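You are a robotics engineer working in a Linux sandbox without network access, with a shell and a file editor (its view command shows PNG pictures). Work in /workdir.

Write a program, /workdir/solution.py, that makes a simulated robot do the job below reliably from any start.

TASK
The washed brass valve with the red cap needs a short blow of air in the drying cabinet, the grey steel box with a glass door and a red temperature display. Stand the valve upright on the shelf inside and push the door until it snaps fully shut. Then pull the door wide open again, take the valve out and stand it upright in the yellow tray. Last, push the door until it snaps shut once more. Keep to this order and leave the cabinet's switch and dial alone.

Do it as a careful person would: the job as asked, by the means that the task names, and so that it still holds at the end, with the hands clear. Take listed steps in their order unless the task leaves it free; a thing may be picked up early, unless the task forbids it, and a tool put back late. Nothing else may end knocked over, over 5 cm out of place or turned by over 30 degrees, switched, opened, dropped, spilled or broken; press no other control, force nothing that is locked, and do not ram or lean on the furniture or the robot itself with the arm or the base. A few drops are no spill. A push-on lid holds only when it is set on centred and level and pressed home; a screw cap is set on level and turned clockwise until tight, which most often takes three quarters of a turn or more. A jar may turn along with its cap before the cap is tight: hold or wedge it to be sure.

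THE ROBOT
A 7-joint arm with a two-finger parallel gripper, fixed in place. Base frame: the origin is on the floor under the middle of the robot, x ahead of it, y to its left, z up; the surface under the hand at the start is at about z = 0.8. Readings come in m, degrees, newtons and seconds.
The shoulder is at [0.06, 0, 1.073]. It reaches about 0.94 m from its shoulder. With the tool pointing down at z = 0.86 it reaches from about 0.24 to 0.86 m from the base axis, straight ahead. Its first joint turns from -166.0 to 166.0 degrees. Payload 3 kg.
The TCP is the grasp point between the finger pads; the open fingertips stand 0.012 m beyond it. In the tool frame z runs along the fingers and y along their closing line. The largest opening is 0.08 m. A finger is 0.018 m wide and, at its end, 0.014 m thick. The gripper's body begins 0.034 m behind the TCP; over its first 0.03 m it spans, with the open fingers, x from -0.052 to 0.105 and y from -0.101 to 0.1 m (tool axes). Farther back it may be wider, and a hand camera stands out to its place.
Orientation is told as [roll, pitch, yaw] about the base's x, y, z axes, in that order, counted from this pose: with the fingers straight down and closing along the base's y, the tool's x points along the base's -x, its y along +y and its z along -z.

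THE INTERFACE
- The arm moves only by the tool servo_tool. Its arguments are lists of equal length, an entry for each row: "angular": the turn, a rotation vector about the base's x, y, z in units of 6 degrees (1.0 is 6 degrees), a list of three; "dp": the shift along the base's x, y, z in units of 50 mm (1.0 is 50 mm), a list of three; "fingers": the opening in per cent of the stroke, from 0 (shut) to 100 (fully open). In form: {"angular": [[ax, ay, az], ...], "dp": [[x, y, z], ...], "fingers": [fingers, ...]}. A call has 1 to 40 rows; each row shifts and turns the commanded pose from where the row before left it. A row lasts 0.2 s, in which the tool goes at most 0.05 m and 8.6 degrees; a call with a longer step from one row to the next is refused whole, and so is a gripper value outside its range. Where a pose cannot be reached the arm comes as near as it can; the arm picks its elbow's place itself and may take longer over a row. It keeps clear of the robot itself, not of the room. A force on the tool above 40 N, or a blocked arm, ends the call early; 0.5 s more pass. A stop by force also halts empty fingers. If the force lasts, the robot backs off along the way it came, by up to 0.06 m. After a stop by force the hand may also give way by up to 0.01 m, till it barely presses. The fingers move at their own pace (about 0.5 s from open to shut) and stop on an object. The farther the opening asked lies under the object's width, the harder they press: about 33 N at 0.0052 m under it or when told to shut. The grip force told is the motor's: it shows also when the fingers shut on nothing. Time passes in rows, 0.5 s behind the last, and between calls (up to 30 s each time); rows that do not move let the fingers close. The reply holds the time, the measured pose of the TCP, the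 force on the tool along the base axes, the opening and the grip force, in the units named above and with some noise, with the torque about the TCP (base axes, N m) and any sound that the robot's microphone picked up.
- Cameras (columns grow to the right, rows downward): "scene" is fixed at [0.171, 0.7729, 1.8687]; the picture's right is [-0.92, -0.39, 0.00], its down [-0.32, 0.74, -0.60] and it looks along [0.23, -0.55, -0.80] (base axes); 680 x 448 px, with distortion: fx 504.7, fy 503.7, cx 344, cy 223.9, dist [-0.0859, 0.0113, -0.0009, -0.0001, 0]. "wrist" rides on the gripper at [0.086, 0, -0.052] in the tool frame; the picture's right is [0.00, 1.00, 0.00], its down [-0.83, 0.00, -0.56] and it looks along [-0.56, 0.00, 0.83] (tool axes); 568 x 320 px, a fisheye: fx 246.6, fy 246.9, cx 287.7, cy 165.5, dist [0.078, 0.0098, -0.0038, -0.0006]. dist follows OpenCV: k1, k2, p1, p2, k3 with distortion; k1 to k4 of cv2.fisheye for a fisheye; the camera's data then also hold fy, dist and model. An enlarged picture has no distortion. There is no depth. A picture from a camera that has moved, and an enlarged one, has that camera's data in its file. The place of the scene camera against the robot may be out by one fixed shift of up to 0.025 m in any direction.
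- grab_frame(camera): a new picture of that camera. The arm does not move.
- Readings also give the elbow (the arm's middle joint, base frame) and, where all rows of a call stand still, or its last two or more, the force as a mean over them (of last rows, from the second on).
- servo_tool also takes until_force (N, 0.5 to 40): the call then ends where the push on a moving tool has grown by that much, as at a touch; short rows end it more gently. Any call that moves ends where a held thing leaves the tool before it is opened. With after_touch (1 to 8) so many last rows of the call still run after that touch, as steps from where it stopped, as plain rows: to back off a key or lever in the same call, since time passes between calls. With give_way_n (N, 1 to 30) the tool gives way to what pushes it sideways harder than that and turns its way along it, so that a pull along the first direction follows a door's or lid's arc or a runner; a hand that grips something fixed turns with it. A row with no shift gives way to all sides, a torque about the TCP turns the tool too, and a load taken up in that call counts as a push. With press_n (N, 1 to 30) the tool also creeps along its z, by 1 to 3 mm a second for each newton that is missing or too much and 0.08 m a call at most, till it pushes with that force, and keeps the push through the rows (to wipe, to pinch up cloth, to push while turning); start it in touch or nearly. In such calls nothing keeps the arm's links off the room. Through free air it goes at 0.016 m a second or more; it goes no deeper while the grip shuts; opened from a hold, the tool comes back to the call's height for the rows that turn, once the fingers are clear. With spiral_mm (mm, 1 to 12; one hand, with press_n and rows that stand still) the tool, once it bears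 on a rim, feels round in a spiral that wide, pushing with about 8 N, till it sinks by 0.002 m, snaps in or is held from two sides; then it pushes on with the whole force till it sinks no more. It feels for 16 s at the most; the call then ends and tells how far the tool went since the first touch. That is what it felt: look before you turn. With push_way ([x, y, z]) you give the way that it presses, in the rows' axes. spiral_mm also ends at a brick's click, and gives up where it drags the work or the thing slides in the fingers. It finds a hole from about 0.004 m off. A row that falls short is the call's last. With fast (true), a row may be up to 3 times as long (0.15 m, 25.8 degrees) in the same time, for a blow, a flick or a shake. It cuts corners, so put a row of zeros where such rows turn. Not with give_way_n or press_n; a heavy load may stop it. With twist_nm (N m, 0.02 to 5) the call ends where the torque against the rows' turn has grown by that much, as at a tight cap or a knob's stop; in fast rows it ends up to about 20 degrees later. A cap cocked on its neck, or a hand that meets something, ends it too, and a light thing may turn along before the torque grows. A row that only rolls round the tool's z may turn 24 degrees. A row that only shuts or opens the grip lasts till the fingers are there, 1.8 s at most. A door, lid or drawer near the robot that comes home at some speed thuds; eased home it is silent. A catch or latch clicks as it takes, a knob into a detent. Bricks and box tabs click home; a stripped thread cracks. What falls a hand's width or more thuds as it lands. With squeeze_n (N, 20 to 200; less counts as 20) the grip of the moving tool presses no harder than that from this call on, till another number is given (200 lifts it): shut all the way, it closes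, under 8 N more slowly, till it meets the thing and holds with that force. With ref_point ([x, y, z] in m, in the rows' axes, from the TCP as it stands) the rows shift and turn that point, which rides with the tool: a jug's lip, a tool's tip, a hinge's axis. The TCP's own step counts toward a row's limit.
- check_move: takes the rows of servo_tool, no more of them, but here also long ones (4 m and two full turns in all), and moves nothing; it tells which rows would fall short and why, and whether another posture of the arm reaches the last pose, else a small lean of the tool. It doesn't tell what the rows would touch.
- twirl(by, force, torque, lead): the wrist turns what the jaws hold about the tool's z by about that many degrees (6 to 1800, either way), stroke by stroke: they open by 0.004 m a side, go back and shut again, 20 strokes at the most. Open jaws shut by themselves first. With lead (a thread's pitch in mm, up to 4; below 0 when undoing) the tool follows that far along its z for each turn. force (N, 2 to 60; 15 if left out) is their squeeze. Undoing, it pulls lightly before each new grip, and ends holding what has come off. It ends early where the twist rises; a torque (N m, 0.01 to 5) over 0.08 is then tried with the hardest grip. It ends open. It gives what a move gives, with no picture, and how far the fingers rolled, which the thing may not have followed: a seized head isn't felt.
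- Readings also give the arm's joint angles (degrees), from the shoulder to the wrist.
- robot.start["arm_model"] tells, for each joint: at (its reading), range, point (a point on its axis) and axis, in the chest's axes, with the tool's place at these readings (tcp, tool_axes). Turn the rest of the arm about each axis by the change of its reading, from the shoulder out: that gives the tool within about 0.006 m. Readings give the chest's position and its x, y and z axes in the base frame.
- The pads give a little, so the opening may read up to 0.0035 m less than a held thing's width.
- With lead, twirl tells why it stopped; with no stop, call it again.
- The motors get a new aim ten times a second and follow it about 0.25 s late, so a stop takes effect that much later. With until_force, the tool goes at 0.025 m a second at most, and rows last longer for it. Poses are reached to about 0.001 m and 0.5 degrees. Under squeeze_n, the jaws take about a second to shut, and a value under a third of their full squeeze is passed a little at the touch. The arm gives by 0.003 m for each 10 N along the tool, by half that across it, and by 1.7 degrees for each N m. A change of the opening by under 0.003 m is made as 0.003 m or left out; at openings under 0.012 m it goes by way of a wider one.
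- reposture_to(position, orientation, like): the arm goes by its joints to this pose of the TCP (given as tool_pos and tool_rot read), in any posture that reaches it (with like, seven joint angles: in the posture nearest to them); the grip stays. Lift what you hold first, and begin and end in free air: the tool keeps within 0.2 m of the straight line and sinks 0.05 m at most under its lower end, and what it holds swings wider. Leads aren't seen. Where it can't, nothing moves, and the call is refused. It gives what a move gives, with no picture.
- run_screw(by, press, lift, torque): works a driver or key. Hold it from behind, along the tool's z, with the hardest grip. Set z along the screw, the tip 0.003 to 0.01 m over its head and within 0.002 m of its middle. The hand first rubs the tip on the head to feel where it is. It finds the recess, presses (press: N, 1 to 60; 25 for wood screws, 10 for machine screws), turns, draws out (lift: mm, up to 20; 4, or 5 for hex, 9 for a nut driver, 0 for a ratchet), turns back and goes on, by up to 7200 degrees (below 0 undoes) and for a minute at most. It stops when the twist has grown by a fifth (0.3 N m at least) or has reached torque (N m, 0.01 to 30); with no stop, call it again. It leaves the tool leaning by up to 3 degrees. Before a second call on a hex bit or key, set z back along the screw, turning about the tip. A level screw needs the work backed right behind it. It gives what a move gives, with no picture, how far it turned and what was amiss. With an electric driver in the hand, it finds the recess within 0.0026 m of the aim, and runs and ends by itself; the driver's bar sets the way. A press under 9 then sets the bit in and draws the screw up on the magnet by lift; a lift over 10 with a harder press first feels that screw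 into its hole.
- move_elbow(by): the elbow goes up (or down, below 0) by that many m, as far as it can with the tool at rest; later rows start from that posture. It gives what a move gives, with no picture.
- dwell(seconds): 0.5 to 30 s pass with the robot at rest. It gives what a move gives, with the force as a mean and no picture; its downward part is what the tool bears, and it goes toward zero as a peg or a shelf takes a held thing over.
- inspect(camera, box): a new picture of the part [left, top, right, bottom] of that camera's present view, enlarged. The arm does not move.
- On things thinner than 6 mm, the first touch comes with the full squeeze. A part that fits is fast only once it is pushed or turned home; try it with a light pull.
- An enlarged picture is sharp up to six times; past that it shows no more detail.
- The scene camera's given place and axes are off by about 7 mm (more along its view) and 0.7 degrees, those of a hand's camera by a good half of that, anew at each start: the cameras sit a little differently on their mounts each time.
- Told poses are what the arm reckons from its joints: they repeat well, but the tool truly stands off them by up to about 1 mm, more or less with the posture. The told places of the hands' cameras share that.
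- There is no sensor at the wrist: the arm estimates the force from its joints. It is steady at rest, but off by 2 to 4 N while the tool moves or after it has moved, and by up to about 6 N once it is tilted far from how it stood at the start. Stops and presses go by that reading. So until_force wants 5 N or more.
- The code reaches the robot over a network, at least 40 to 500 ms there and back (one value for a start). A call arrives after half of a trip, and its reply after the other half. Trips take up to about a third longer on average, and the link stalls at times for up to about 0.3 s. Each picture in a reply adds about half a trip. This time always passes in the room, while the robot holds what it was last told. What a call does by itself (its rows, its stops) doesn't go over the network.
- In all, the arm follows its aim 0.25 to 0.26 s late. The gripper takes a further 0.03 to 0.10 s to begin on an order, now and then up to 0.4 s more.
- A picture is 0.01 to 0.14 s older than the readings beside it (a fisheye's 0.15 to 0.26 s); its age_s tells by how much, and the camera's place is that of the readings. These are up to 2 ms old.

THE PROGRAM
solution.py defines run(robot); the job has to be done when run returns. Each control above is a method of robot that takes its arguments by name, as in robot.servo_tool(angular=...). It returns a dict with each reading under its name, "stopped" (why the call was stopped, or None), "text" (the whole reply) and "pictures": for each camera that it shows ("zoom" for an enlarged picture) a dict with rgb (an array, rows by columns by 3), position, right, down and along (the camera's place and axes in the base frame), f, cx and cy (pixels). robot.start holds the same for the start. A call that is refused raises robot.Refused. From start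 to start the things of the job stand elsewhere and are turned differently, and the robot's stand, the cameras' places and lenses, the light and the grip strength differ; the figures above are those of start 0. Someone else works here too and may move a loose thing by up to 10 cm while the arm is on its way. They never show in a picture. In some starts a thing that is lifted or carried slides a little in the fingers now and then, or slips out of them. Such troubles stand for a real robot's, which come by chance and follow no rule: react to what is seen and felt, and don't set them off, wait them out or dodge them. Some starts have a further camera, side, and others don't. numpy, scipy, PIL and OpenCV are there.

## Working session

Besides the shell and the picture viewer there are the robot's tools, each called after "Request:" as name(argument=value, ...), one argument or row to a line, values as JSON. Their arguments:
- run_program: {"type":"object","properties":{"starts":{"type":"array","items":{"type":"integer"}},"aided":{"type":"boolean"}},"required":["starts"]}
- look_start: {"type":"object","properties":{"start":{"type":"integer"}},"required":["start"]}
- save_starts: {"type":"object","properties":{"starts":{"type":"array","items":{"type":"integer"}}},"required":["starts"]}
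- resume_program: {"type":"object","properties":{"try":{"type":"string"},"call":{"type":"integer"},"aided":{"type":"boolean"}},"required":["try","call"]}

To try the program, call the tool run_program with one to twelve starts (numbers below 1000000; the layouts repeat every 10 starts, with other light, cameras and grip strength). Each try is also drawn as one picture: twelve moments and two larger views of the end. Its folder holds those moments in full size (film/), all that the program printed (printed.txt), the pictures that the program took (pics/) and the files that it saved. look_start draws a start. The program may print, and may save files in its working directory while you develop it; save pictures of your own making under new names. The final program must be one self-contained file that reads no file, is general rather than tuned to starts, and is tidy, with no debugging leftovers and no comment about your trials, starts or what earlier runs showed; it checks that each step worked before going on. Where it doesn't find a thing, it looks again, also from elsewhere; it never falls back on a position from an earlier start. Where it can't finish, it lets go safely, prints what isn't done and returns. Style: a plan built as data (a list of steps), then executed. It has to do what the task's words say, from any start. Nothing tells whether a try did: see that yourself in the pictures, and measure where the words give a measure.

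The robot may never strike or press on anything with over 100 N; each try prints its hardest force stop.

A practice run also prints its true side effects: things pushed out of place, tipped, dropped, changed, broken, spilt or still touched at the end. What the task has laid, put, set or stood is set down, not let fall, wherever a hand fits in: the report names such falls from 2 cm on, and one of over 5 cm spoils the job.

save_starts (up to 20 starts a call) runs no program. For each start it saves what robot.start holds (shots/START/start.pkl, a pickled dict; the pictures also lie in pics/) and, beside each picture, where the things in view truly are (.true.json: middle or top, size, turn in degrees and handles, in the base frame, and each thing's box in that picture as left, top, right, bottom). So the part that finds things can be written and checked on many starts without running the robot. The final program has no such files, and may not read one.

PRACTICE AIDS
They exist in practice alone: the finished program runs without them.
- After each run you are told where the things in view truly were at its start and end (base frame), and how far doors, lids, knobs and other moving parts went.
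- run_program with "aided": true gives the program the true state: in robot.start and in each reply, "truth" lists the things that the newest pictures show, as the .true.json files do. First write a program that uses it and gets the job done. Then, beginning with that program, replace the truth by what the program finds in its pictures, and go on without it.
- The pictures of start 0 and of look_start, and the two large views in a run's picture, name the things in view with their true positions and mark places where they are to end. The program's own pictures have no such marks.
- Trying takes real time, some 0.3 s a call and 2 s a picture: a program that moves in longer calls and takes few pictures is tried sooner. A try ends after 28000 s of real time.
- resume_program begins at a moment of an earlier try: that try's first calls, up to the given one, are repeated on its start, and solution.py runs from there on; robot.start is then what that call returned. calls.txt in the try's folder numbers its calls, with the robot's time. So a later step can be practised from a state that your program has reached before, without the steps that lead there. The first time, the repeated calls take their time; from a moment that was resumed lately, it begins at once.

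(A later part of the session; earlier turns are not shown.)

```bash
cd /workdir && ls -la . src tmp runs && cat src/a_head.py src/b_plan.py
```

```text
.:
total 68
drwxr-xr-x  8 agent agent  4096 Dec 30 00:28 .
drwxr-xr-x 22 root  root   4096 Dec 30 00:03 ..
drwxr-xr-x  2 agent agent  4096 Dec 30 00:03 pics
drwxr-xr-x  5 agent agent  4096 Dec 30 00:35 runs
drwxr-xr-x 22 agent agent  4096 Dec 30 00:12 shots
-rw-r--r--  1 agent agent 35450 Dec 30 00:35 solution.py
drwxr-xr-x  2 agent agent  4096 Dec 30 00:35 src
drwxr-xr-x  3 agent agent  4096 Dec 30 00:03 start0
drwxr-xr-x  2 agent agent  4096 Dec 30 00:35 tmp

runs:
total 20
drwxr-xr-x 5 agent agent 4096 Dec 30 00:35 .
drwxr-xr-x 8 agent agent 4096 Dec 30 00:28 ..
drwxr-xr-x 4 agent agent 4096 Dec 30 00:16 002_start3
drwxr-xr-x 4 agent agent 4096 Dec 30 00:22 003_start5
drwxr-xr-x 4 agent agent 4096 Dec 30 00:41 004_start3

src:
total 48
drwxr-xr-x 2 agent agent  4096 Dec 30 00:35 .
drwxr-xr-x 8 agent agent  4096 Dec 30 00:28 ..
-rw-r--r-- 1 agent agent  3566 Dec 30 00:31 a_head.py
-rw-r--r-- 1 agent agent 17752 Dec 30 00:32 b_plan.py
-rw-r--r-- 1 agent agent  5989 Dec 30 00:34 c_routes.py
-rw-r--r-- 1 agent agent  4547 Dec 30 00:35 d_hand.py

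tmp:
total 6700
drwxr-xr-x 2 agent agent    4096 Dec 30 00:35 .
drwxr-xr-x 8 agent agent    4096 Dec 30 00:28 ..
-rw-r--r-- 1 agent agent 1941554 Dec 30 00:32 a.png
-rw-r--r-- 1 agent agent    3584 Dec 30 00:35 aided1.py
-rw-r--r-- 1 agent agent 2406239 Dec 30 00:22 b.png
-rw-r--r-- 1 agent agent    3354 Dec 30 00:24 ba.py
-rw-r--r-- 1 agent agent 2433317 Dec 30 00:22 c.png
-rw-r--r-- 1 agent agent     382 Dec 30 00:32 d2.py
-rw-r--r-- 1 agent agent     363 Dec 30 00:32 d3.py
-rw-r--r-- 1 agent agent    1306 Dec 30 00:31 diag.py
-rw-r--r-- 1 agent agent    2406 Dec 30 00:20 explib.py
-rw-r--r-- 1 agent agent    2062 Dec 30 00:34 feas.py
-rw-r--r-- 1 agent agent     606 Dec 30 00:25 k2.py
-rw-r--r-- 1 agent agent    1587 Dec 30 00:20 kin.py
-rw-r--r-- 1 agent agent    1329 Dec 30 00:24 m2.py
-rw-r--r-- 1 agent agent    1123 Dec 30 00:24 m3.py
-rw-r--r-- 1 agent agent     680 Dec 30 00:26 m4.py
-rw-r--r-- 1 agent agent     698 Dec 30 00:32 m5.py
-rw-r--r-- 1 agent agent     678 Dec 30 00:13 mont.py
-rw-r--r-- 1 agent agent     176 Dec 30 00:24 x5.npy
"""Dry the brass valve in the drying cabinet and stand it in the yellow tray.

The wrist camera finds the cabinet, its door, the valve and the tray. For each step a
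family of routes is played through on a model of the arm and the room, and the one with
the most room to spare is driven. The job itself is the list PLAN at the end of the file.

Lengths are in metres and angles in degrees. The cabinet frame has its origin on the bench
under the door's hinge, x into the cabinet, y to the left of it and z up.
"""
from dataclasses import dataclass, field
from itertools import product

import cv2
import numpy as np
from scipy.optimize import least_squares
from scipy.sparse.csgraph import dijkstra
from scipy.spatial.transform import Rotation

UP = np.array([0.0, 0.0, 1.0])
BENCH_Z = 0.8                # rough height of the bench, refined from the pictures
TRAVEL_Z = 1.33              # the hand changes posture at this height, over everything

# The cabinet, in its own frame; boxes are (x0, x1, y0, y1, z0, z1).
FRONT_X = 0.017
SHELF_Z = 0.086
SHELF_MIDDLE_Y = -0.18
BENCH_EDGE_X = -0.263
CABINET_BOXES = np.array([
    (FRONT_X, 0.32, -0.025, 0.0, 0.0, 0.36),        # left wall
    (0.015, 0.32, -0.49, -0.335, 0.0, 0.36),        # right wall and control panel
    (FRONT_X, 0.32, -0.36, 0.0, 0.335, 0.36),       # roof
    (0.28, 0.32, -0.36, 0.0, 0.0, 0.36),            # back wall
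    (-0.022, FRONT_X, -0.455, -0.397, 0.07, 0.24),  # switch and dial, with a margin
])
FLOOR_BOXES = np.array([
    (BENCH_EDGE_X, 0.6, -2.0, 2.0, -0.15, 0.0),     # bench
    (FRONT_X, 0.32, -0.36, 0.0, 0.0, 0.026),        # sill
    (0.037, 0.32, -0.36, 0.0, 0.0, SHELF_Z),        # shelf
])
NEIGHBOUR_BOXES = np.array([
    (0.0, 0.6, 0.08, 1.0, 0.0, 0.3),                # the back of the bench holds other gear
    (0.14, 0.6, -1.05, -0.49, 0.0, 0.12),
    (0.0, 0.6, -2.0, -1.05, 0.0, 0.3),
])

# The door, in a frame that turns with it: along from the hinge, outward, up.
DOOR_BOX = np.array([(0.0, 0.36, -0.016, 0.0, 0.007, 0.355)])
HANDLE_ALONG, HANDLE_OUT = 0.338, 0.039
HANDLE_BOX = np.array([(0.332, 0.344, 0.0, 0.044, 0.12, 0.24)])

# The valve, measured from its foot.
VALVE_HEIGHT = 0.116
CAP_RADIUS = 0.017
BARREL_WIDTH = 0.03
GRIP_HEIGHT = 0.071

TRAY_SIZE = np.array([0.444, 0.204])
TRAY_FLOOR_Z, TRAY_RIM_Z, TRAY_PARTS_Z = 0.004, 0.03, 0.07

OPEN, SHUT = 0.08, 0.0


class Trouble(Exception):
    """A step did not work out."""


def about_z(angle):
    c, s = np.cos(np.radians(angle)), np.sin(np.radians(angle))
    return np.array([[c, -s, 0.0], [s, c, 0.0], [0.0, 0.0, 1.0]])


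def level(heading):
    """The level unit vector with this heading."""
    return about_z(heading)[:, 0]


def heading_of(vector):
    return np.degrees(np.arctan2(vector[1], vector[0]))


def wrap(angle):
    return (angle + 180.0) % 360.0 - 180.0


@dataclass
class Cabinet:
    """Where the cabinet stands in the base frame, and how far its door is open."""
    origin: np.ndarray
    yaw: float
    door: float = 0.0

    def to_base(self, points):
        return np.asarray(points, float) @ about_z(self.yaw).T + self.origin

    def from_base(self, points):
        return (np.asarray(points, float) - self.origin) @ about_z(self.yaw)

    def on_door(self, points, door):
        """Base-frame places of (along, outward, up) points with the door at this angle."""
        c, s = np.cos(np.radians(door)), np.sin(np.radians(door))
        axes = np.array([[-s, -c, 0.0], [-c, s, 0.0], [0.0, 0.0, 1.0]])
        return self.to_base(np.asarray(points, float) @ axes)


# ---------------------------------------------------------------- the arm and its routes

# A waypoint is a row of numbers. Heading and pitch give the way the fingers point (pitch 90
# is straight down); with roll 180 the camera rides on top of the hand, with roll 0 under it.
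HEADING, PITCH, ROLL, OPENING, DOOR, CONTACT = range(3, 9)
FREE, AT_VALVE, CARRYING, AT_DOOR = range(4)


def waypoint(position, heading, pitch, roll, opening, door, contact=FREE):
    return np.array([*position, heading, pitch, roll, opening, door, contact], float)


def changed(point, shift=0.0, **columns):
    """A copy of a waypoint, shifted and with some of its columns replaced."""
    names = {"z": 2, "heading": HEADING, "pitch": PITCH, "opening": OPENING, "door": DOOR,
             "contact": CONTACT}
    point = point.copy()
    point[:3] += shift
    for name, value in columns.items():
        point[names[name]] = value
    return point


def tool_axes(points):
    """The tool's x, y and z as matrix columns, for one waypoint or an array of them."""
    heading, pitch, roll = (np.radians(points[..., k]) for k in (HEADING, PITCH, ROLL))
    z = np.stack([np.cos(heading) * np.cos(pitch), np.sin(heading) * np.cos(pitch),
                  -np.sin(pitch)], -1)
    left = np.stack([-np.sin(heading), np.cos(heading), np.zeros_like(heading)], -1)
    y = np.cos(roll)[..., None] * left - np.sin(roll)[..., None] * np.cross(left, z)
    return np.stack([np.cross(y, z), y, z], -1)


def backed(point, distance, **columns):
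    """A waypoint drawn back along the fingers."""
    return changed(point, -distance * tool_axes(point)[:, 2], **columns)


def steps_between(a, b, length, angle):
    change = b - a
    turn = np.linalg.norm(change[..., HEADING:OPENING], axis=-1)
    shift = np.linalg.norm(change[..., :3], axis=-1)
    return max(1, int(np.ceil(np.max(np.maximum(shift / length, turn / angle)) - 1e-6)))


def rotation_vectors(matrices):
    return Rotation.from_matrix(matrices).as_rotvec()


# Spheres (x, y, z, radius) that cover the arm when all joints read zero, from the shoulder,
# each with the number of joints that move it.
ARM_SPHERES = np.array([
    (1, 0, -0.07, 0, 0.06), (2, 0, 0.07, 0, 0.06),
    (2, 0, 0, 0.12, 0.06), (2, 0, 0, 0.18, 0.06), (3, 0, 0, 0.25, 0.06),
    (3, 0.082, 0.06, 0.316, 0.056), (4, 0.082, -0.06, 0.316, 0.056), (4, 0, 0, 0.4, 0.06),
    (5, 0, 0, 0.47, 0.06), (5, 0, 0.05, 0.52, 0.045), (5, 0, 0.08, 0.57, 0.036),
    (5, 0, 0.09, 0.62, 0.036), (5, 0, 0.08, 0.7, 0.055), (5, 0, 0.02, 0.7, 0.055),
    (6, -0.088, 0, 0.655, 0.05), (6, -0.088, 0, 0.7, 0.05), (6, -0.088, 0, 0.74, 0.047),
    (7, -0.088, 0, 0.775, 0.047),
])
WRIST_SPHERES = 6            # the last ones of ARM_SPHERES, which can reach the robot's stand
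# Spheres in the tool frame: the gripper's body, the boxes on it and the camera.
BODY_SPHERES = np.array(
    [(x, y, -0.045, 0.012) for x in (-0.01, 0.01) for y in np.linspace(-0.092, 0.092, 9)]
    + [(0, y, -0.078, 0.03) for y in np.linspace(-0.076, 0.076, 5)]
    + [(0, y, -0.12, 0.025) for y in (-0.085, -0.05, 0.05, 0.085)]
    + [(-0.042, y, z, 0.013) for y in (-0.007, 0.007) for z in (-0.048, -0.067)]
    + [(0.091, 0, -0.059, 0.019), (0.06, 0, -0.07, 0.012)])
FINGER_SPHERES = np.array([(0, 0.006, 0.003, 0.011), (0, 0.018, -0.022, 0.012)])
# The robot's own stand as boxes in the base frame: plate, column, mast and the mast's head.
STAND_BOXES = np.array([
    (-0.19, 0.19, -0.14, 0.22, 0.6, 0.745), (-0.01, 0.13, -0.07, 0.07, 0.7, 1.13),
    (-0.18, -0.12, 0.135, 0.195, 0.7, 1.5), (-0.21, -0.08, 0.06, 0.26, 1.46, 1.64),
])


def box_distance(points, boxes):
    """Distance of each point to the nearest of some boxes; below zero inside one."""
    nearest = np.full(points.shape[:-1], np.inf, np.float32)
    x, y, z = (np.ascontiguousarray(points[..., k], np.float32) for k in range(3))
    for x0, x1, y0, y1, z0, z1 in boxes.astype(np.float32):
        a, b, c = np.maximum(x0 - x, x - x1), np.maximum(y0 - y, y - y1), np.maximum(z0 - z, z - z1)
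        outside = np.sqrt(np.maximum(a, 0) ** 2 + np.maximum(b, 0) ** 2 + np.maximum(c, 0) ** 2)
        nearest = np.minimum(nearest, outside + np.minimum(np.maximum(np.maximum(a, b), c), 0))
    return nearest


def post_distance(points, posts):
    """Distance of each point to the nearest of some upright posts (x, y, radius, top)."""
    nearest = np.full(points.shape[:-1], np.inf)
    if len(posts):
        low = points[..., 2] < posts[:, 3].max() + 0.1
        near = points[low][:, None].astype(np.float32)
        posts = posts.astype(np.float32)
        aside = np.hypot(near[..., 0] - posts[:, 0], near[..., 1] - posts[:, 1]) - posts[:, 2]
        above = near[..., 2] - posts[:, 3]
        distance = np.hypot(np.maximum(aside, 0), np.maximum(above, 0))
        nearest[low] = (distance + np.minimum(np.maximum(aside, above), 0)).min(1)
    return nearest


class Arm:
    """Kinematics of the arm, for many postures at once. Joint angles are in radians here."""

    def __init__(self, start):
        model = start["arm_model"]
        chest = np.array(start["chest position"])
        self.limits = np.radians(model["range"])
        self.points = np.array(model["point"]) + chest
        self.axes = np.array(model["axis"])
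        self.axes /= np.linalg.norm(self.axes, axis=1, keepdims=True)
        self.tcp, self.tool = np.array(model["tcp"]) + chest, np.array(model["tool_axes"]).T
        self.shoulder = self.points[0].copy()
        turns, shifts = self.links(-np.radians([model["at"]]))
        self.tcp, self.tool = turns[0, 7] @ self.tcp + shifts[0, 7], turns[0, 7] @ self.tool
        self.points = np.einsum("jab,jb->ja", turns[0, :7], self.points) + shifts[0, :7]
        self.axes = np.einsum("jab,jb->ja", turns[0, :7], self.axes)

    def links(self, q):
        """The turn and shift of each link against the posture that the model holds."""
        turns, shifts = np.empty((len(q), 8, 3, 3)), np.zeros((len(q), 8, 3))
        turns[:, 0] = np.eye(3)
        for j, (point, axis) in enumerate(zip(self.points, self.axes)):
            cross = np.cross(np.eye(3), axis)
            angle = q[:, j, None, None]
            turn = np.eye(3) + np.sin(angle) * cross + (1 - np.cos(angle)) * (cross @ cross)
            turns[:, j + 1] = turns[:, j] @ turn
            shifts[:, j + 1] = shifts[:, j] + (turns[:, j] - turns[:, j + 1]) @ point
        return turns, shifts

    def pose(self, q):
        turns, shifts = self.links(q)
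        return turns[:, 7] @ self.tcp + shifts[:, 7], turns[:, 7] @ self.tool

    def follow(self, q, position, axes, rounds=3):
        """Go to the poses with the least joint motion, as the servo does; also tell the miss."""
        for done in range(rounds + 1):
            turns, shifts = self.links(q)
            tcp = turns[:, 7] @ self.tcp + shifts[:, 7]
            now = turns[:, 7] @ self.tool
            error = np.c_[position - tcp, np.cross(now, axes, axis=1).sum(2) / 2]
            if done == rounds:
                return q, np.linalg.norm(error * [1, 1, 1, 0.2, 0.2, 0.2], axis=1)
            points = np.einsum("njab,jb->nja", turns[:, :7], self.points) + shifts[:, :7]
            spins = np.einsum("njab,jb->nja", turns[:, :7], self.axes)
            jacobian = np.concatenate([np.cross(spins, tcp[:, None] - points), spins], 2)
            normal = jacobian.transpose(0, 2, 1) @ jacobian + 1e-4 * np.eye(6)
            step = (jacobian @ np.linalg.solve(normal, error[..., None]))[..., 0]
            q = q + np.clip(step, -0.3, 0.3)

    def postures(self, points, rng):
        """A posture for each waypoint, found from a random guess with the elbow up."""
        position, axes = points[:, :3], tool_axes(points)
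        bearing = np.arctan2(*(position - 0.2 * axes[:, :, 2] - self.shoulder).T[1::-1])
        swing = np.radians(rng.uniform(-85, 85, len(points)))
        q = np.radians(rng.uniform([0, -50, 0, 90, -140, 20, 0], [0, 20, 0, 140, 140, 110, 0],
                                   (len(points), 7)))
        q[:, 0], q[:, 2] = bearing + swing, -swing
        middle = self.limits.mean(1)
        for _ in range(4):
            twist = self.pose(q)[1].transpose(0, 2, 1) @ axes
            q[:, 6] += np.arctan2(twist[:, 1, 0] - twist[:, 0, 1], twist[:, 0, 0] + twist[:, 1, 1])
            q, miss = self.follow(q, position, axes, 4)
            q = (q - middle + np.pi) % (2 * np.pi) + middle - np.pi
        return q, miss

    def joint_room(self, q):
        """Degrees left to the nearest joint limit, or to a stretched elbow."""
        room = np.minimum(q - self.limits[:, 0], self.limits[:, 1] - q).min(1)
        return np.minimum(np.degrees(room), np.degrees(q[:, 3]) - 30)

    def spheres(self, q):
        turns, shifts = self.links(q)
        link = ARM_SPHERES[:, 0].astype(int)
        centres = ARM_SPHERES[:, 1:4] + self.shoulder
        return np.einsum("nsab,sb->nsa", turns[:, link], centres) + shifts[:, link]


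@dataclass
class Room:
    """What the arm has to keep clear of. Posts are rows of (x, y, radius, top)."""
    cabinet: Cabinet = None
    valve_posts: np.ndarray = field(default_factory=lambda: np.empty((0, 4)))
    tray_posts: np.ndarray = field(default_factory=lambda: np.empty((0, 4)))

    def gaps(self, points, door, floor=True, leaf=True, valve=True):
        """Distance of points [route, sphere] to the things; the flags hold for each route."""
        if self.cabinet is None:
            return points[..., 2] - (BENCH_Z + 0.38)
        local = self.cabinet.from_base(points)
        c, s = np.cos(np.radians(door))[:, None], np.sin(np.radians(door))[:, None]
        x, y, z = local[..., 0], local[..., 1], local[..., 2]
        on_door = np.stack([-s * x - c * y, s * y - c * x, z], -1)
        gap = np.minimum(box_distance(local, np.r_[CABINET_BOXES, NEIGHBOUR_BOXES]),
                         post_distance(points, self.tray_posts))
        for counts, distance in ((floor, box_distance(local, FLOOR_BOXES)),
                                 (leaf, box_distance(on_door, np.r_[DOOR_BOX, HANDLE_BOX])),
                                 (valve, post_distance(points, self.valve_posts))):
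            gap = np.where(np.reshape(counts, (-1, 1)), np.minimum(gap, distance), gap)
        return gap

    def hand_clearance(self, points, axes):
        """The least gap between the things and the hand, with what it carries."""
        door, contact = points[:, DOOR], points[:, CONTACT]
        valve = (contact == FREE) | (contact == AT_DOOR)
        body = points[:, None, :3] + BODY_SPHERES[:, :3] @ axes.transpose(0, 2, 1)
        gap = (self.gaps(body, door, valve=valve) - BODY_SPHERES[:, 3]).min(1)
        gap = np.minimum(gap, (box_distance(body, STAND_BOXES) - BODY_SPHERES[:, 3]).min(1) - 0.02)
        for side in (-1, 1):
            spread = side * (FINGER_SPHERES[:, 1] + points[:, OPENING, None] / 2)
            fingers = (points[:, None, :3] + spread[..., None] * axes[:, None, :, 1]
                       + FINGER_SPHERES[:, 2, None] * axes[:, None, :, 2])
            gaps = self.gaps(fingers, door, leaf=contact != AT_DOOR, valve=valve)
            gaps = (gaps - FINGER_SPHERES[:, 3]).min(1)
            gap = np.minimum(gap, np.where(contact == AT_DOOR, gaps + 0.015, gaps))
        if (contact == CARRYING).any():
            load = points[:, None, :3] + np.outer([-0.055, -0.02, 0.03], UP)
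            gaps = self.gaps(load, door, floor=False, valve=False).min(1) - 0.024
            gap = np.where(contact == CARRYING, np.minimum(gap, gaps), gap)
        return gap

    def arm_clearance(self, spheres, door):
        """The least gap between the arm's links and the things or the robot's stand."""
        radii = ARM_SPHERES[:, 4]
        gap = (self.gaps(spheres[:, 2:], door) - radii[2:]).min(1)
        mast = box_distance(spheres[:, 2:], STAND_BOXES[2:]) - radii[2:]
        stand = box_distance(spheres[:, -WRIST_SPHERES:], STAND_BOXES) - radii[-WRIST_SPHERES:]
        return np.minimum(gap, np.minimum(mast.min(1), stand.min(1)) - 0.015)


@dataclass
class Route:
    """Named legs, each a list of waypoints, and the posture to begin them in."""
    legs: dict
    cost: float = 0.0
    posture: np.ndarray = None
    gap: float = 0.0
    joint_room: float = 0.0

    def __getitem__(self, name):
        return self.legs[name]

    def points(self):
        return np.array([point for leg in self.legs.values() for point in leg])


LEAST_GAP, LEAST_JOINT_ROOM = 0.004, 4.0


def rank_routes(arm, room, routes, posture=None, most=250, tries=4000):
    """Those of the routes that can be driven, best first. All must have as many waypoints.

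    They begin in the given posture, or else in the one that suits each of them best.
    """
    if not routes:
        return []
    corners = np.array([route.points() for route in routes])
    path = [corners[:, 0]]
    for a, b in zip(corners.transpose(1, 0, 2), corners.transpose(1, 0, 2)[1:]):
        count = steps_between(a, b, 0.03, 8.0)
        for share in np.arange(1, count + 1) / count:
            path.append(a + share * (b - a))
            path[-1][:, CONTACT] = b[:, CONTACT]

    def crowding(gap):
        return np.exp(-np.minimum(gap, 0.2) / 0.012)

    rng = np.random.default_rng(0)
    alive = np.arange(len(routes))
    hand_gaps = np.zeros((len(routes), len(path)))
    for k in np.argsort([points[:, 2].mean() for points in path]):
        points = path[k][alive]
        axes = tool_axes(points)
        hand_gaps[alive, k] = room.hand_clearance(points, axes)
        wrist = points[:, :3] - 0.207 * axes[:, :, 2]
        reach = np.linalg.norm(wrist - arm.shoulder, axis=1)
        alive = alive[(hand_gaps[alive, k] > LEAST_GAP) & (reach > 0.17) & (reach < 0.805)]
        if not len(alive):
            return []
    own = np.array([route.cost for route in routes])
    promise = own[alive] + crowding(hand_gaps[alive]).max(1)
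    alive = alive[np.argsort(promise + rng.random(len(alive)))[:most]]

    if posture is None:
        alive = np.repeat(alive, tries // len(alive))
        q, _ = arm.postures(path[0][alive], rng)
    else:
        q = np.tile(np.radians(posture), (len(alive), 1))
    first, _ = arm.follow(q, path[0][alive, :3], tool_axes(path[0][alive]))
    q = first
    tally = np.tile([np.inf, np.inf, 0.0, 0.0], (len(alive), 1))   # gap, joint room, strain, jump
    for k, points in enumerate(path):
        points = points[alive]
        before = q
        q, miss = arm.follow(q, points[:, :3], tool_axes(points), 2)
        gap = np.minimum(room.arm_clearance(arm.spheres(q), points[:, DOOR]), hand_gaps[alive, k])
        joint_room = arm.joint_room(q)
        tally[:, :2] = np.minimum(tally[:, :2], np.c_[gap, joint_room])
        tally[:, 2] += crowding(gap) + np.exp(-np.maximum(joint_room, 0) / 12)
        tally[:, 3] = np.maximum(tally[:, 3], np.abs(q - before).max(1))
        good = (miss < 0.002) & (gap > LEAST_GAP) & (joint_room > LEAST_JOINT_ROOM)
        alive, q, first, tally = alive[good], q[good], first[good], tally[good]
        if not len(alive):
            return []
    gap, joint_room, strain, jump = tally.T
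    cost = (own[alive] + 1.5 * crowding(gap) + np.exp(-joint_room / 12) + 2 * strain / len(path)
            + np.maximum(jump - 0.2, 0))
    return [Route(routes[alive[k]].legs, cost[k], np.degrees(first[k]), gap[k], joint_room[k])
            for k in np.argsort(cost)]


def joint_path(arm, room, first, last, opening):
    """Postures that lead from one to the other well clear of everything, or None."""
    ends = np.radians([first, last])
    door = room.cabinet.door if room.cabinet else 0.0

    def clearance(q):
        position, axes = arm.pose(q)
        points = np.tile(waypoint(UP, 0, 0, 0, opening, door), (len(q), 1))
        points[:, :3] = position
        spheres = arm.spheres(q)
        hand = position[:, None] + BODY_SPHERES[:, :3] @ axes.transpose(0, 2, 1)
        hand = np.concatenate([hand, position[:, None]], 1)
        own = np.linalg.norm(hand[:, :, None] - spheres[:, None, :-WRIST_SPHERES], axis=-1)
        return np.min([room.hand_clearance(points, axes),
                       room.arm_clearance(spheres, points[:, DOOR]), own.min((1, 2)) - 0.06,
                       hand[..., 2].min(1) - BENCH_Z - 0.15, position[:, 0] + 0.1], axis=0)

    at_ends = clearance(ends) - 0.004

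    def free(q):
        apart = np.abs(q[:, None] - ends).max(2)
        return clearance(q) > np.minimum((at_ends + 0.06 * apart).min(1), 0.05)

    rng = np.random.default_rng(1)
    for spread in (0.5, 0.8, 1.1):
        nodes = ends[0] + rng.uniform(-0.2, 1.2, (600, 1)).clip(0, 1) * (ends[1] - ends[0])
        nodes += rng.normal(0, spread, nodes.shape) * rng.uniform(0.3, 1, (600, 1))
        nodes = nodes[arm.joint_room(nodes) > 8]
        nodes = np.r_[ends, nodes[free(nodes)][:200]]
        weights = [1.5, 2, 1.2, 1.2, 0.7, 0.7, 0.4]
        lengths = np.linalg.norm((nodes[:, None] - nodes) * weights, axis=2) + 0.1
        checked = set()
        for _ in range(500):
            before = dijkstra(lengths, indices=1, return_predecessors=True)[1]
            if before[0] < 0:
                break
            chain = [0]
            while chain[-1] != 1:
                chain.append(before[chain[-1]])
            for a, b in zip(chain, chain[1:]):
                if (a, b) not in checked:
                    count = int(np.abs(nodes[a] - nodes[b]).max() / 0.04) + 2
                    if not free(np.linspace(nodes[a], nodes[b], count)).all():
                        lengths[a, b] = lengths[b, a] = 0
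                        break
                    checked.add((a, b))
            else:
                return np.degrees(nodes[chain])
    return None
```

```bash
cd /workdir && cat src/c_routes.py src/d_hand.py tmp/aided1.py
```

```text
# ---------------------------------------------------------------- families of routes

ON_TOP = 180.0
GRIP_PITCHES = (15.0, 27.0)
SHELF_SPOT = np.array([0.1, SHELF_MIDDLE_Y, SHELF_Z])
AJAR, WIDE_OPEN = 24.0, 100.0


def outside(cabinet, point, distance):
    """The waypoint drawn back level along its heading to this far in front of the cabinet."""
    depth = cabinet.from_base(point[:3])[0] - FRONT_X + distance
    slant = np.cos(np.radians(point[HEADING] - cabinet.yaw))
    return changed(point, -depth / slant * level(point[HEADING]))


def grip_at(foot, heading, pitch, door, contact=AT_VALVE):
    """The waypoint that holds the valve by its barrel while it stands at this place."""
    point = waypoint(foot + GRIP_HEIGHT * UP, heading, pitch, ON_TOP, OPEN, door, contact)
    return backed(point, 0.002)


def in_cabinet(cabinet, foot):
    x, y, z = cabinet.from_base(foot)
    return x > FRONT_X and -0.36 < y < 0 and z > SHELF_Z / 2


def pick_legs(cabinet, foot, heading, pitch):
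    """The legs that come down to the standing valve, take it and bring it into the open."""
    grip = grip_at(foot, heading, pitch, cabinet.door)
    ready = backed(grip, 0.06, contact=FREE)
    lifted = changed(grip, 0.02 * UP, opening=BARREL_WIDTH, contact=CARRYING)
    if in_cabinet(cabinet, foot):
        view = outside(cabinet, ready, 0.07)
        clear = outside(cabinet, lifted, 0.07)
    else:
        view = changed(ready, 0.08 * UP)
        clear = changed(lifted, z=cabinet.origin[2] + GRIP_HEIGHT + TRAY_PARTS_Z + 0.025)
    return {"view": [view], "ready": [ready], "grip": [grip],
            "lift": [lifted], "clear": [clear]}


def place_legs(cabinet, foot, heading, pitch):
    """The legs that carry the valve to this place, stand it there and leave it."""
    down = changed(grip_at(foot, heading, pitch, cabinet.door, CARRYING), opening=BARREL_WIDTH)
    away = backed(down, 0.06, opening=OPEN, contact=AT_VALVE)
    if in_cabinet(cabinet, foot):
        over = changed(down, 0.022 * UP)
        near = outside(cabinet, over, 0.07)
        back = outside(cabinet, away, 0.07)
    else:
        over = changed(down, 0.022 * UP)
        near = changed(down, z=cabinet.origin[2] + GRIP_HEIGHT + TRAY_PARTS_Z + 0.025)
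        back = changed(away, 0.08 * UP)
    return {"near": [near], "over": [over], "down": [down],
            "release": [changed(down, opening=OPEN, contact=AT_VALVE)],
            "back": [away, back]}


def headings_at(arm, cabinet, foot):
    """The ways that the hand may point when it holds the valve at this place."""
    if in_cabinet(cabinet, foot):
        return cabinet.yaw + np.arange(-36.0, 37, 12)
    return heading_of(foot - arm.shoulder) + np.arange(-105.0, 106, 15)


def carry_routes(arm, cabinet, foot, targets):
    """Routes that move the standing valve to one of the targets, given as (place, cost)."""
    routes = []
    for pitch in GRIP_PITCHES:
        picks = [pick_legs(cabinet, foot, heading, pitch)
                 for heading in headings_at(arm, cabinet, foot)]
        for target, cost in targets:
            for heading in headings_at(arm, cabinet, target):
                place = place_legs(cabinet, target, heading, pitch)
                routes += [Route({**pick, **place},
                                 cost + abs(heading - pick["grip"][0][HEADING]) / 600)
                           for pick in picks]
    return routes


def door_angles(first, last, count=12):
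    return np.linspace(first, last, count + 1)


def edge_routes(arm, cabinet, goal):
    """Routes that swing the door to this angle with shut fingers behind its top rail."""
    side = 1.0 if goal < cabinet.door else -1.0
    face = 0.0 if side > 0 else DOOR_BOX[0, 2]
    height = DOOR_BOX[0, 5] - 0.011
    routes = []
    for first_along, last_along, pitch, roll, twist in product(
            (0.2, 0.26, 0.32), (0.26, 0.32), (90.0, 75.0), (0.0, ON_TOP), (-40.0, 0.0, 40.0)):
        sweep = []
        for door in door_angles(cabinet.door + 6 * side, goal):
            along = first_along + (last_along - first_along) * len(sweep) / 12
            position = cabinet.on_door([along, face + 0.012 * side, height], door)
            heading = heading_of(position - arm.shoulder) + twist
            swung = min(door, cabinet.door) if side > 0 else max(door, cabinet.door)
            sweep.append(waypoint(position, heading, pitch, roll, SHUT, swung, AT_DOOR))
        off = changed(sweep[-1], cabinet.on_door([0, 0.025 * side, 0], goal) - cabinet.origin)
        legs = {"over": [changed(sweep[0], 0.05 * UP, contact=FREE)], "ready": [changed(sweep[0], contact=FREE)],
                "sweep": sweep[1:], "off": [off, changed(off, 0.06 * UP)]}
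        routes.append(Route(legs, 0.5 * (0.32 - first_along) + 6 * (0.32 - last_along)))
    return routes


def handle_routes(cabinet, goal):
    """Routes that take the handle and pull the door to this angle; the bar turns in the grip."""
    routes = []
    for first_slant, swivel, (pitch, roll, height) in product(
            (-24.0, -12.0, 0.0, 12.0, 24.0), (0.0, 12.0, 24.0),
            ((5.0, ON_TOP, 0.19), (20.0, ON_TOP, 0.2), (10.0, 0.0, 0.19), (25.0, 0.0, 0.2),
             (40.0, 0.0, 0.21), (52.0, 0.0, 0.212))):
        pull = []
        for door in door_angles(cabinet.door, goal):
            slant = first_slant + swivel * len(pull) / 12
            position = cabinet.on_door([HANDLE_ALONG, HANDLE_OUT, height], door)
            pull.append(waypoint(position, cabinet.yaw - door + slant, pitch, roll, 0.01, door,
                                 AT_DOOR))
        grip = changed(pull[0], opening=0.045)
        view = backed(grip, 0.09, contact=FREE)
        loose = changed(pull[-1], opening=0.035)
        off = changed(loose, -0.07 * level(loose[HEADING]))
        legs = {"view": [view], "grip": [grip], "pull": pull[1:],
                "release": [loose], "off": [off]}
        routes.append(Route(legs, abs(first_slant) / 150 + swivel / 60))
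    return routes


# ---------------------------------------------------------------- driving the robot

TOOL_AT_ZERO = np.diag([-1.0, 1.0, -1.0])


class Hand:
    """Drives the tool through waypoints and keeps the newest readings."""

    def __init__(self, robot):
        self.robot, self.reading = robot, robot.start
        self.arm = Arm(robot.start)
        self.opening = OPEN
        self.heard = ""

    @property
    def position(self):
        return np.array(self.reading["tool_pos"])

    @property
    def axes(self):
        turn = Rotation.from_euler("xyz", self.reading["tool_rot"], degrees=True)
        return turn.as_matrix() @ TOOL_AT_ZERO

    @property
    def joints(self):
        return np.array(self.reading["joint angles"])

    @property
    def force(self):
        return np.array(self.reading.get("mean force", self.reading["ft_force"]))

    @property
    def width(self):
        return self.reading["grip_width"]

    def where(self, like):
        """The measured pose as a waypoint, with its angles near those of the given one."""
        _, y, z = self.axes.T
        left = y * np.cos(np.radians(like[ROLL]))
        heading = like[HEADING] + wrap(heading_of(left) - 90 - like[HEADING])
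        pitch = np.degrees(np.arctan2(-z[2], z @ level(heading)))
        return changed(like, self.position - like[:3], heading=heading, pitch=pitch)

    def note(self, reading):
        self.reading = reading
        self.heard += reading["text"]
        log(reading)
        return reading["stopped"]

    def rows(self, points, length):
        """Servo rows from the measured pose through the waypoints."""
        path = [self.where(points[0])]
        for point in points:
            count = steps_between(path[-1], point, length, min(6.0, 250 * length))
            path += list(np.linspace(path[-1], point, count + 1)[1:])
        path = np.array(path)
        axes = tool_axes(path)
        axes[0] = self.axes
        turns = np.degrees(rotation_vectors(axes[1:] @ axes[:-1].transpose(0, 2, 1)))
        return np.diff(path[:, :3], axis=0) / 0.05, turns / 6

    def servo(self, shifts, turns, **options):
        for k in range(0, len(shifts), 40):
            part = np.asarray(shifts[k:k + 40]).tolist()
            stopped = self.note(self.robot.servo_tool(
                dp=part, angular=np.asarray(turns[k:k + 40]).tolist(),
                fingers=[100 * self.opening / OPEN] * len(part), **options))
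            if stopped:
                return stopped
        return None

    def drive(self, points, length=0.025, **options):
        """Go through the waypoints in rows of this length; tell why it stopped early, if so."""
        return self.servo(*self.rows(points, length), **options)

    def go(self, points, length=0.025):
        """Go through the waypoints in free air, all the way."""
        stopped = self.drive(points, length)
        if stopped or np.linalg.norm(self.position - points[-1][:3]) > 0.008:
            raise Trouble(f"the hand did not get through ({stopped or 'it fell short'})")

    def shift(self, by, length=0.025, **options):
        count = max(1, int(np.ceil(np.linalg.norm(by) / length)))
        return self.servo([by / count / 0.05] * count, np.zeros((count, 3)), **options)

    def fingers(self, opening, **options):
        self.opening = opening
        self.servo(np.zeros((3, 3)), np.zeros((3, 3)), **options)

    def take_posture(self, postures):
        """Go by the joints through these postures, in stretches that are nearly straight."""
        for a, b in zip(postures, postures[1:]):
            tcp, _ = self.arm.pose(np.radians(np.linspace(a, b, 9)))
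            bulge = np.linalg.norm(tcp - np.linspace(tcp[0], tcp[-1], 9), axis=1).max()
            if bulge > 0.04 or np.abs(b - a).max() > 70:
                self.take_posture([a, (a + b) / 2, b])
                continue
            position, axes = self.arm.pose(np.radians([b]))
            angles = Rotation.from_matrix(axes[0] @ TOOL_AT_ZERO).as_euler("xyz", degrees=True)
            try:
                stopped = self.note(self.robot.reposture_to(
                    position=position[0].tolist(), orientation=angles.tolist(), like=b.tolist()))
            except self.robot.Refused as refusal:
                raise Trouble(f"the arm refused a posture ({refusal})") from None
            print('   like', b.round(1), 'off', (self.joints - b).round(1))
            if stopped or np.abs(self.joints - b).max() > 15:
                raise Trouble(f"the arm did not reach a posture ({stopped})")


np.set_printoptions(precision=4,suppress=True,linewidth=170)
def log(r):
    extra=[l for l in r['text'].split('\n') if l.split(':')[0] not in ('t','tool_pos','tool_rot','ft_force','ft_torque','grip_width','grasp_force','joint angles','elbow','chest position','chest axes','mean force',"joints allow a turn about the tool's z of")]
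    print('  t',r['t'],r['tool_pos'],r['tool_rot'],'F',r['ft_force'],'w',r['grip_width'],r['grasp_force'],r['joint angles'],r['stopped'] or '',extra or '')
def run(robot):
    h=Hand(robot); arm=h.arm; T={}
    def see(c='wrist'):
        r=robot.grab_frame(camera=c)
        for t in r['truth']: T[t['name']]=t
        v=[t for t in r['truth'] if t['name'] in('relief valve','dryer door')]
        print('   truth',[(t['centre'],t.get('tilt'),t.get('now'),t.get('yaw')) for t in v])
    for t in robot.start['truth']: T[t['name']]=t
    d=T['dryer door']; pv=np.array(d['pivot']); yaw=np.round((heading_of(np.array(d['centre'])-pv)-172.2)/45)*45
    c=Cabinet(np.array([*pv[:2],0.8]),wrap(yaw),100.)
    def foot(): return np.array(T['relief valve']['centre'])-0.045*UP
    def start(routes,room):
        t=time.time(); rs=rank_routes(arm,room,routes)
        rs=sorted(rs,key=lambda r:r.cost+np.abs(r.posture-h.joints).sum()/1500)
        r=rs[0]; p=joint_path(arm,room,h.joints,r.posture,h.opening); print('route',len(rs),r.cost,r.gap,r.joint_room,r.posture,len(p),time.time()-t)
        h.take_posture(p); return r
    def go(r,*names,length=0.025):
        pts=[p for n in names for p in r[n]]
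        q=np.radians([h.joints]); path=[h.where(pts[0])]+pts
        for a,b in zip(path,path[1:]):
            for p in np.linspace(a,b,20): q,_=arm.follow(q,p[None,:3],tool_axes(p[None]),2)
        print(names); h.go(pts,length); print('   joints-pred',(h.joints-np.degrees(q[0])).round(1),'pos err',h.position-pts[-1][:3])
    def carry(targets):
        f=foot(); room=Room(c,np.array([[*f[:2],0.02,f[2]+0.116]]))
        h.fingers(OPEN)
        r=start(carry_routes(arm,c,f,targets),room); see()
        if np.linalg.norm(foot()-f)>0.01: print('MOVED'); return carry(targets)
        go(r,'ready'); see(); go(r,'grip',length=0.012); see(); h.fingers(SHUT); see()
        go(r,'lift',length=0.01); see(); go(r,'clear'); see(); go(r,'near','over'); see()
        print(h.drive([changed(r['down'][0],0.005*UP)],0.005)); print(h.drive([changed(r['down'][0],-0.008*UP)],0.001,until_force=7), r['down'][0][:3]); see()
        h.fingers(OPEN); go(r,'back'); see()
    def swing(goal):
        h.fingers(SHUT)
        r=start(edge_routes(arm,c,goal),Room(c)); see()
        go(r,'ready')
        if goal>0:
            go(r,'sweep',length=0.015)
        else:
            last=r['sweep'][-1]; out=c.to_base([-1,0,0])-c.origin
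            print(h.drive(r['sweep'][:-1]+[changed(last,0.02*out)],0.015)); see()
            for k in range(30):
                h.shift(-out*(0.002 if k<7 else 0.001)); print('   x',c.from_base(h.position),'F',h.force@out)
                if h.force@out>30: break
            see()
        c.door=goal; go(r,'off'); see(); see('scene')
    carry([(c.to_base(SHELF_SPOT),0)])
    swing(0)
    h.fingers(0.045); r=start(handle_routes(c,AJAR),Room(c)); see(); go(r,'grip',length=0.012); see(); h.fingers(SHUT); see()
    for p in r['pull'][:3]: h.drive([p],0.002)
    print(h.drive(r['pull'][3:],0.01)); see(); h.fingers(0.035); go(r,'off'); c.door=AJAR; see()
    swing(WIDE_OPEN)
    tr=T['stripped parts tray']
    carry([(np.array(tr['top'])+a*level(tr['yaw'])+b*level(tr['yaw']+90),0) for a,b in((0.16,0.05),)])
    swing(0)
```

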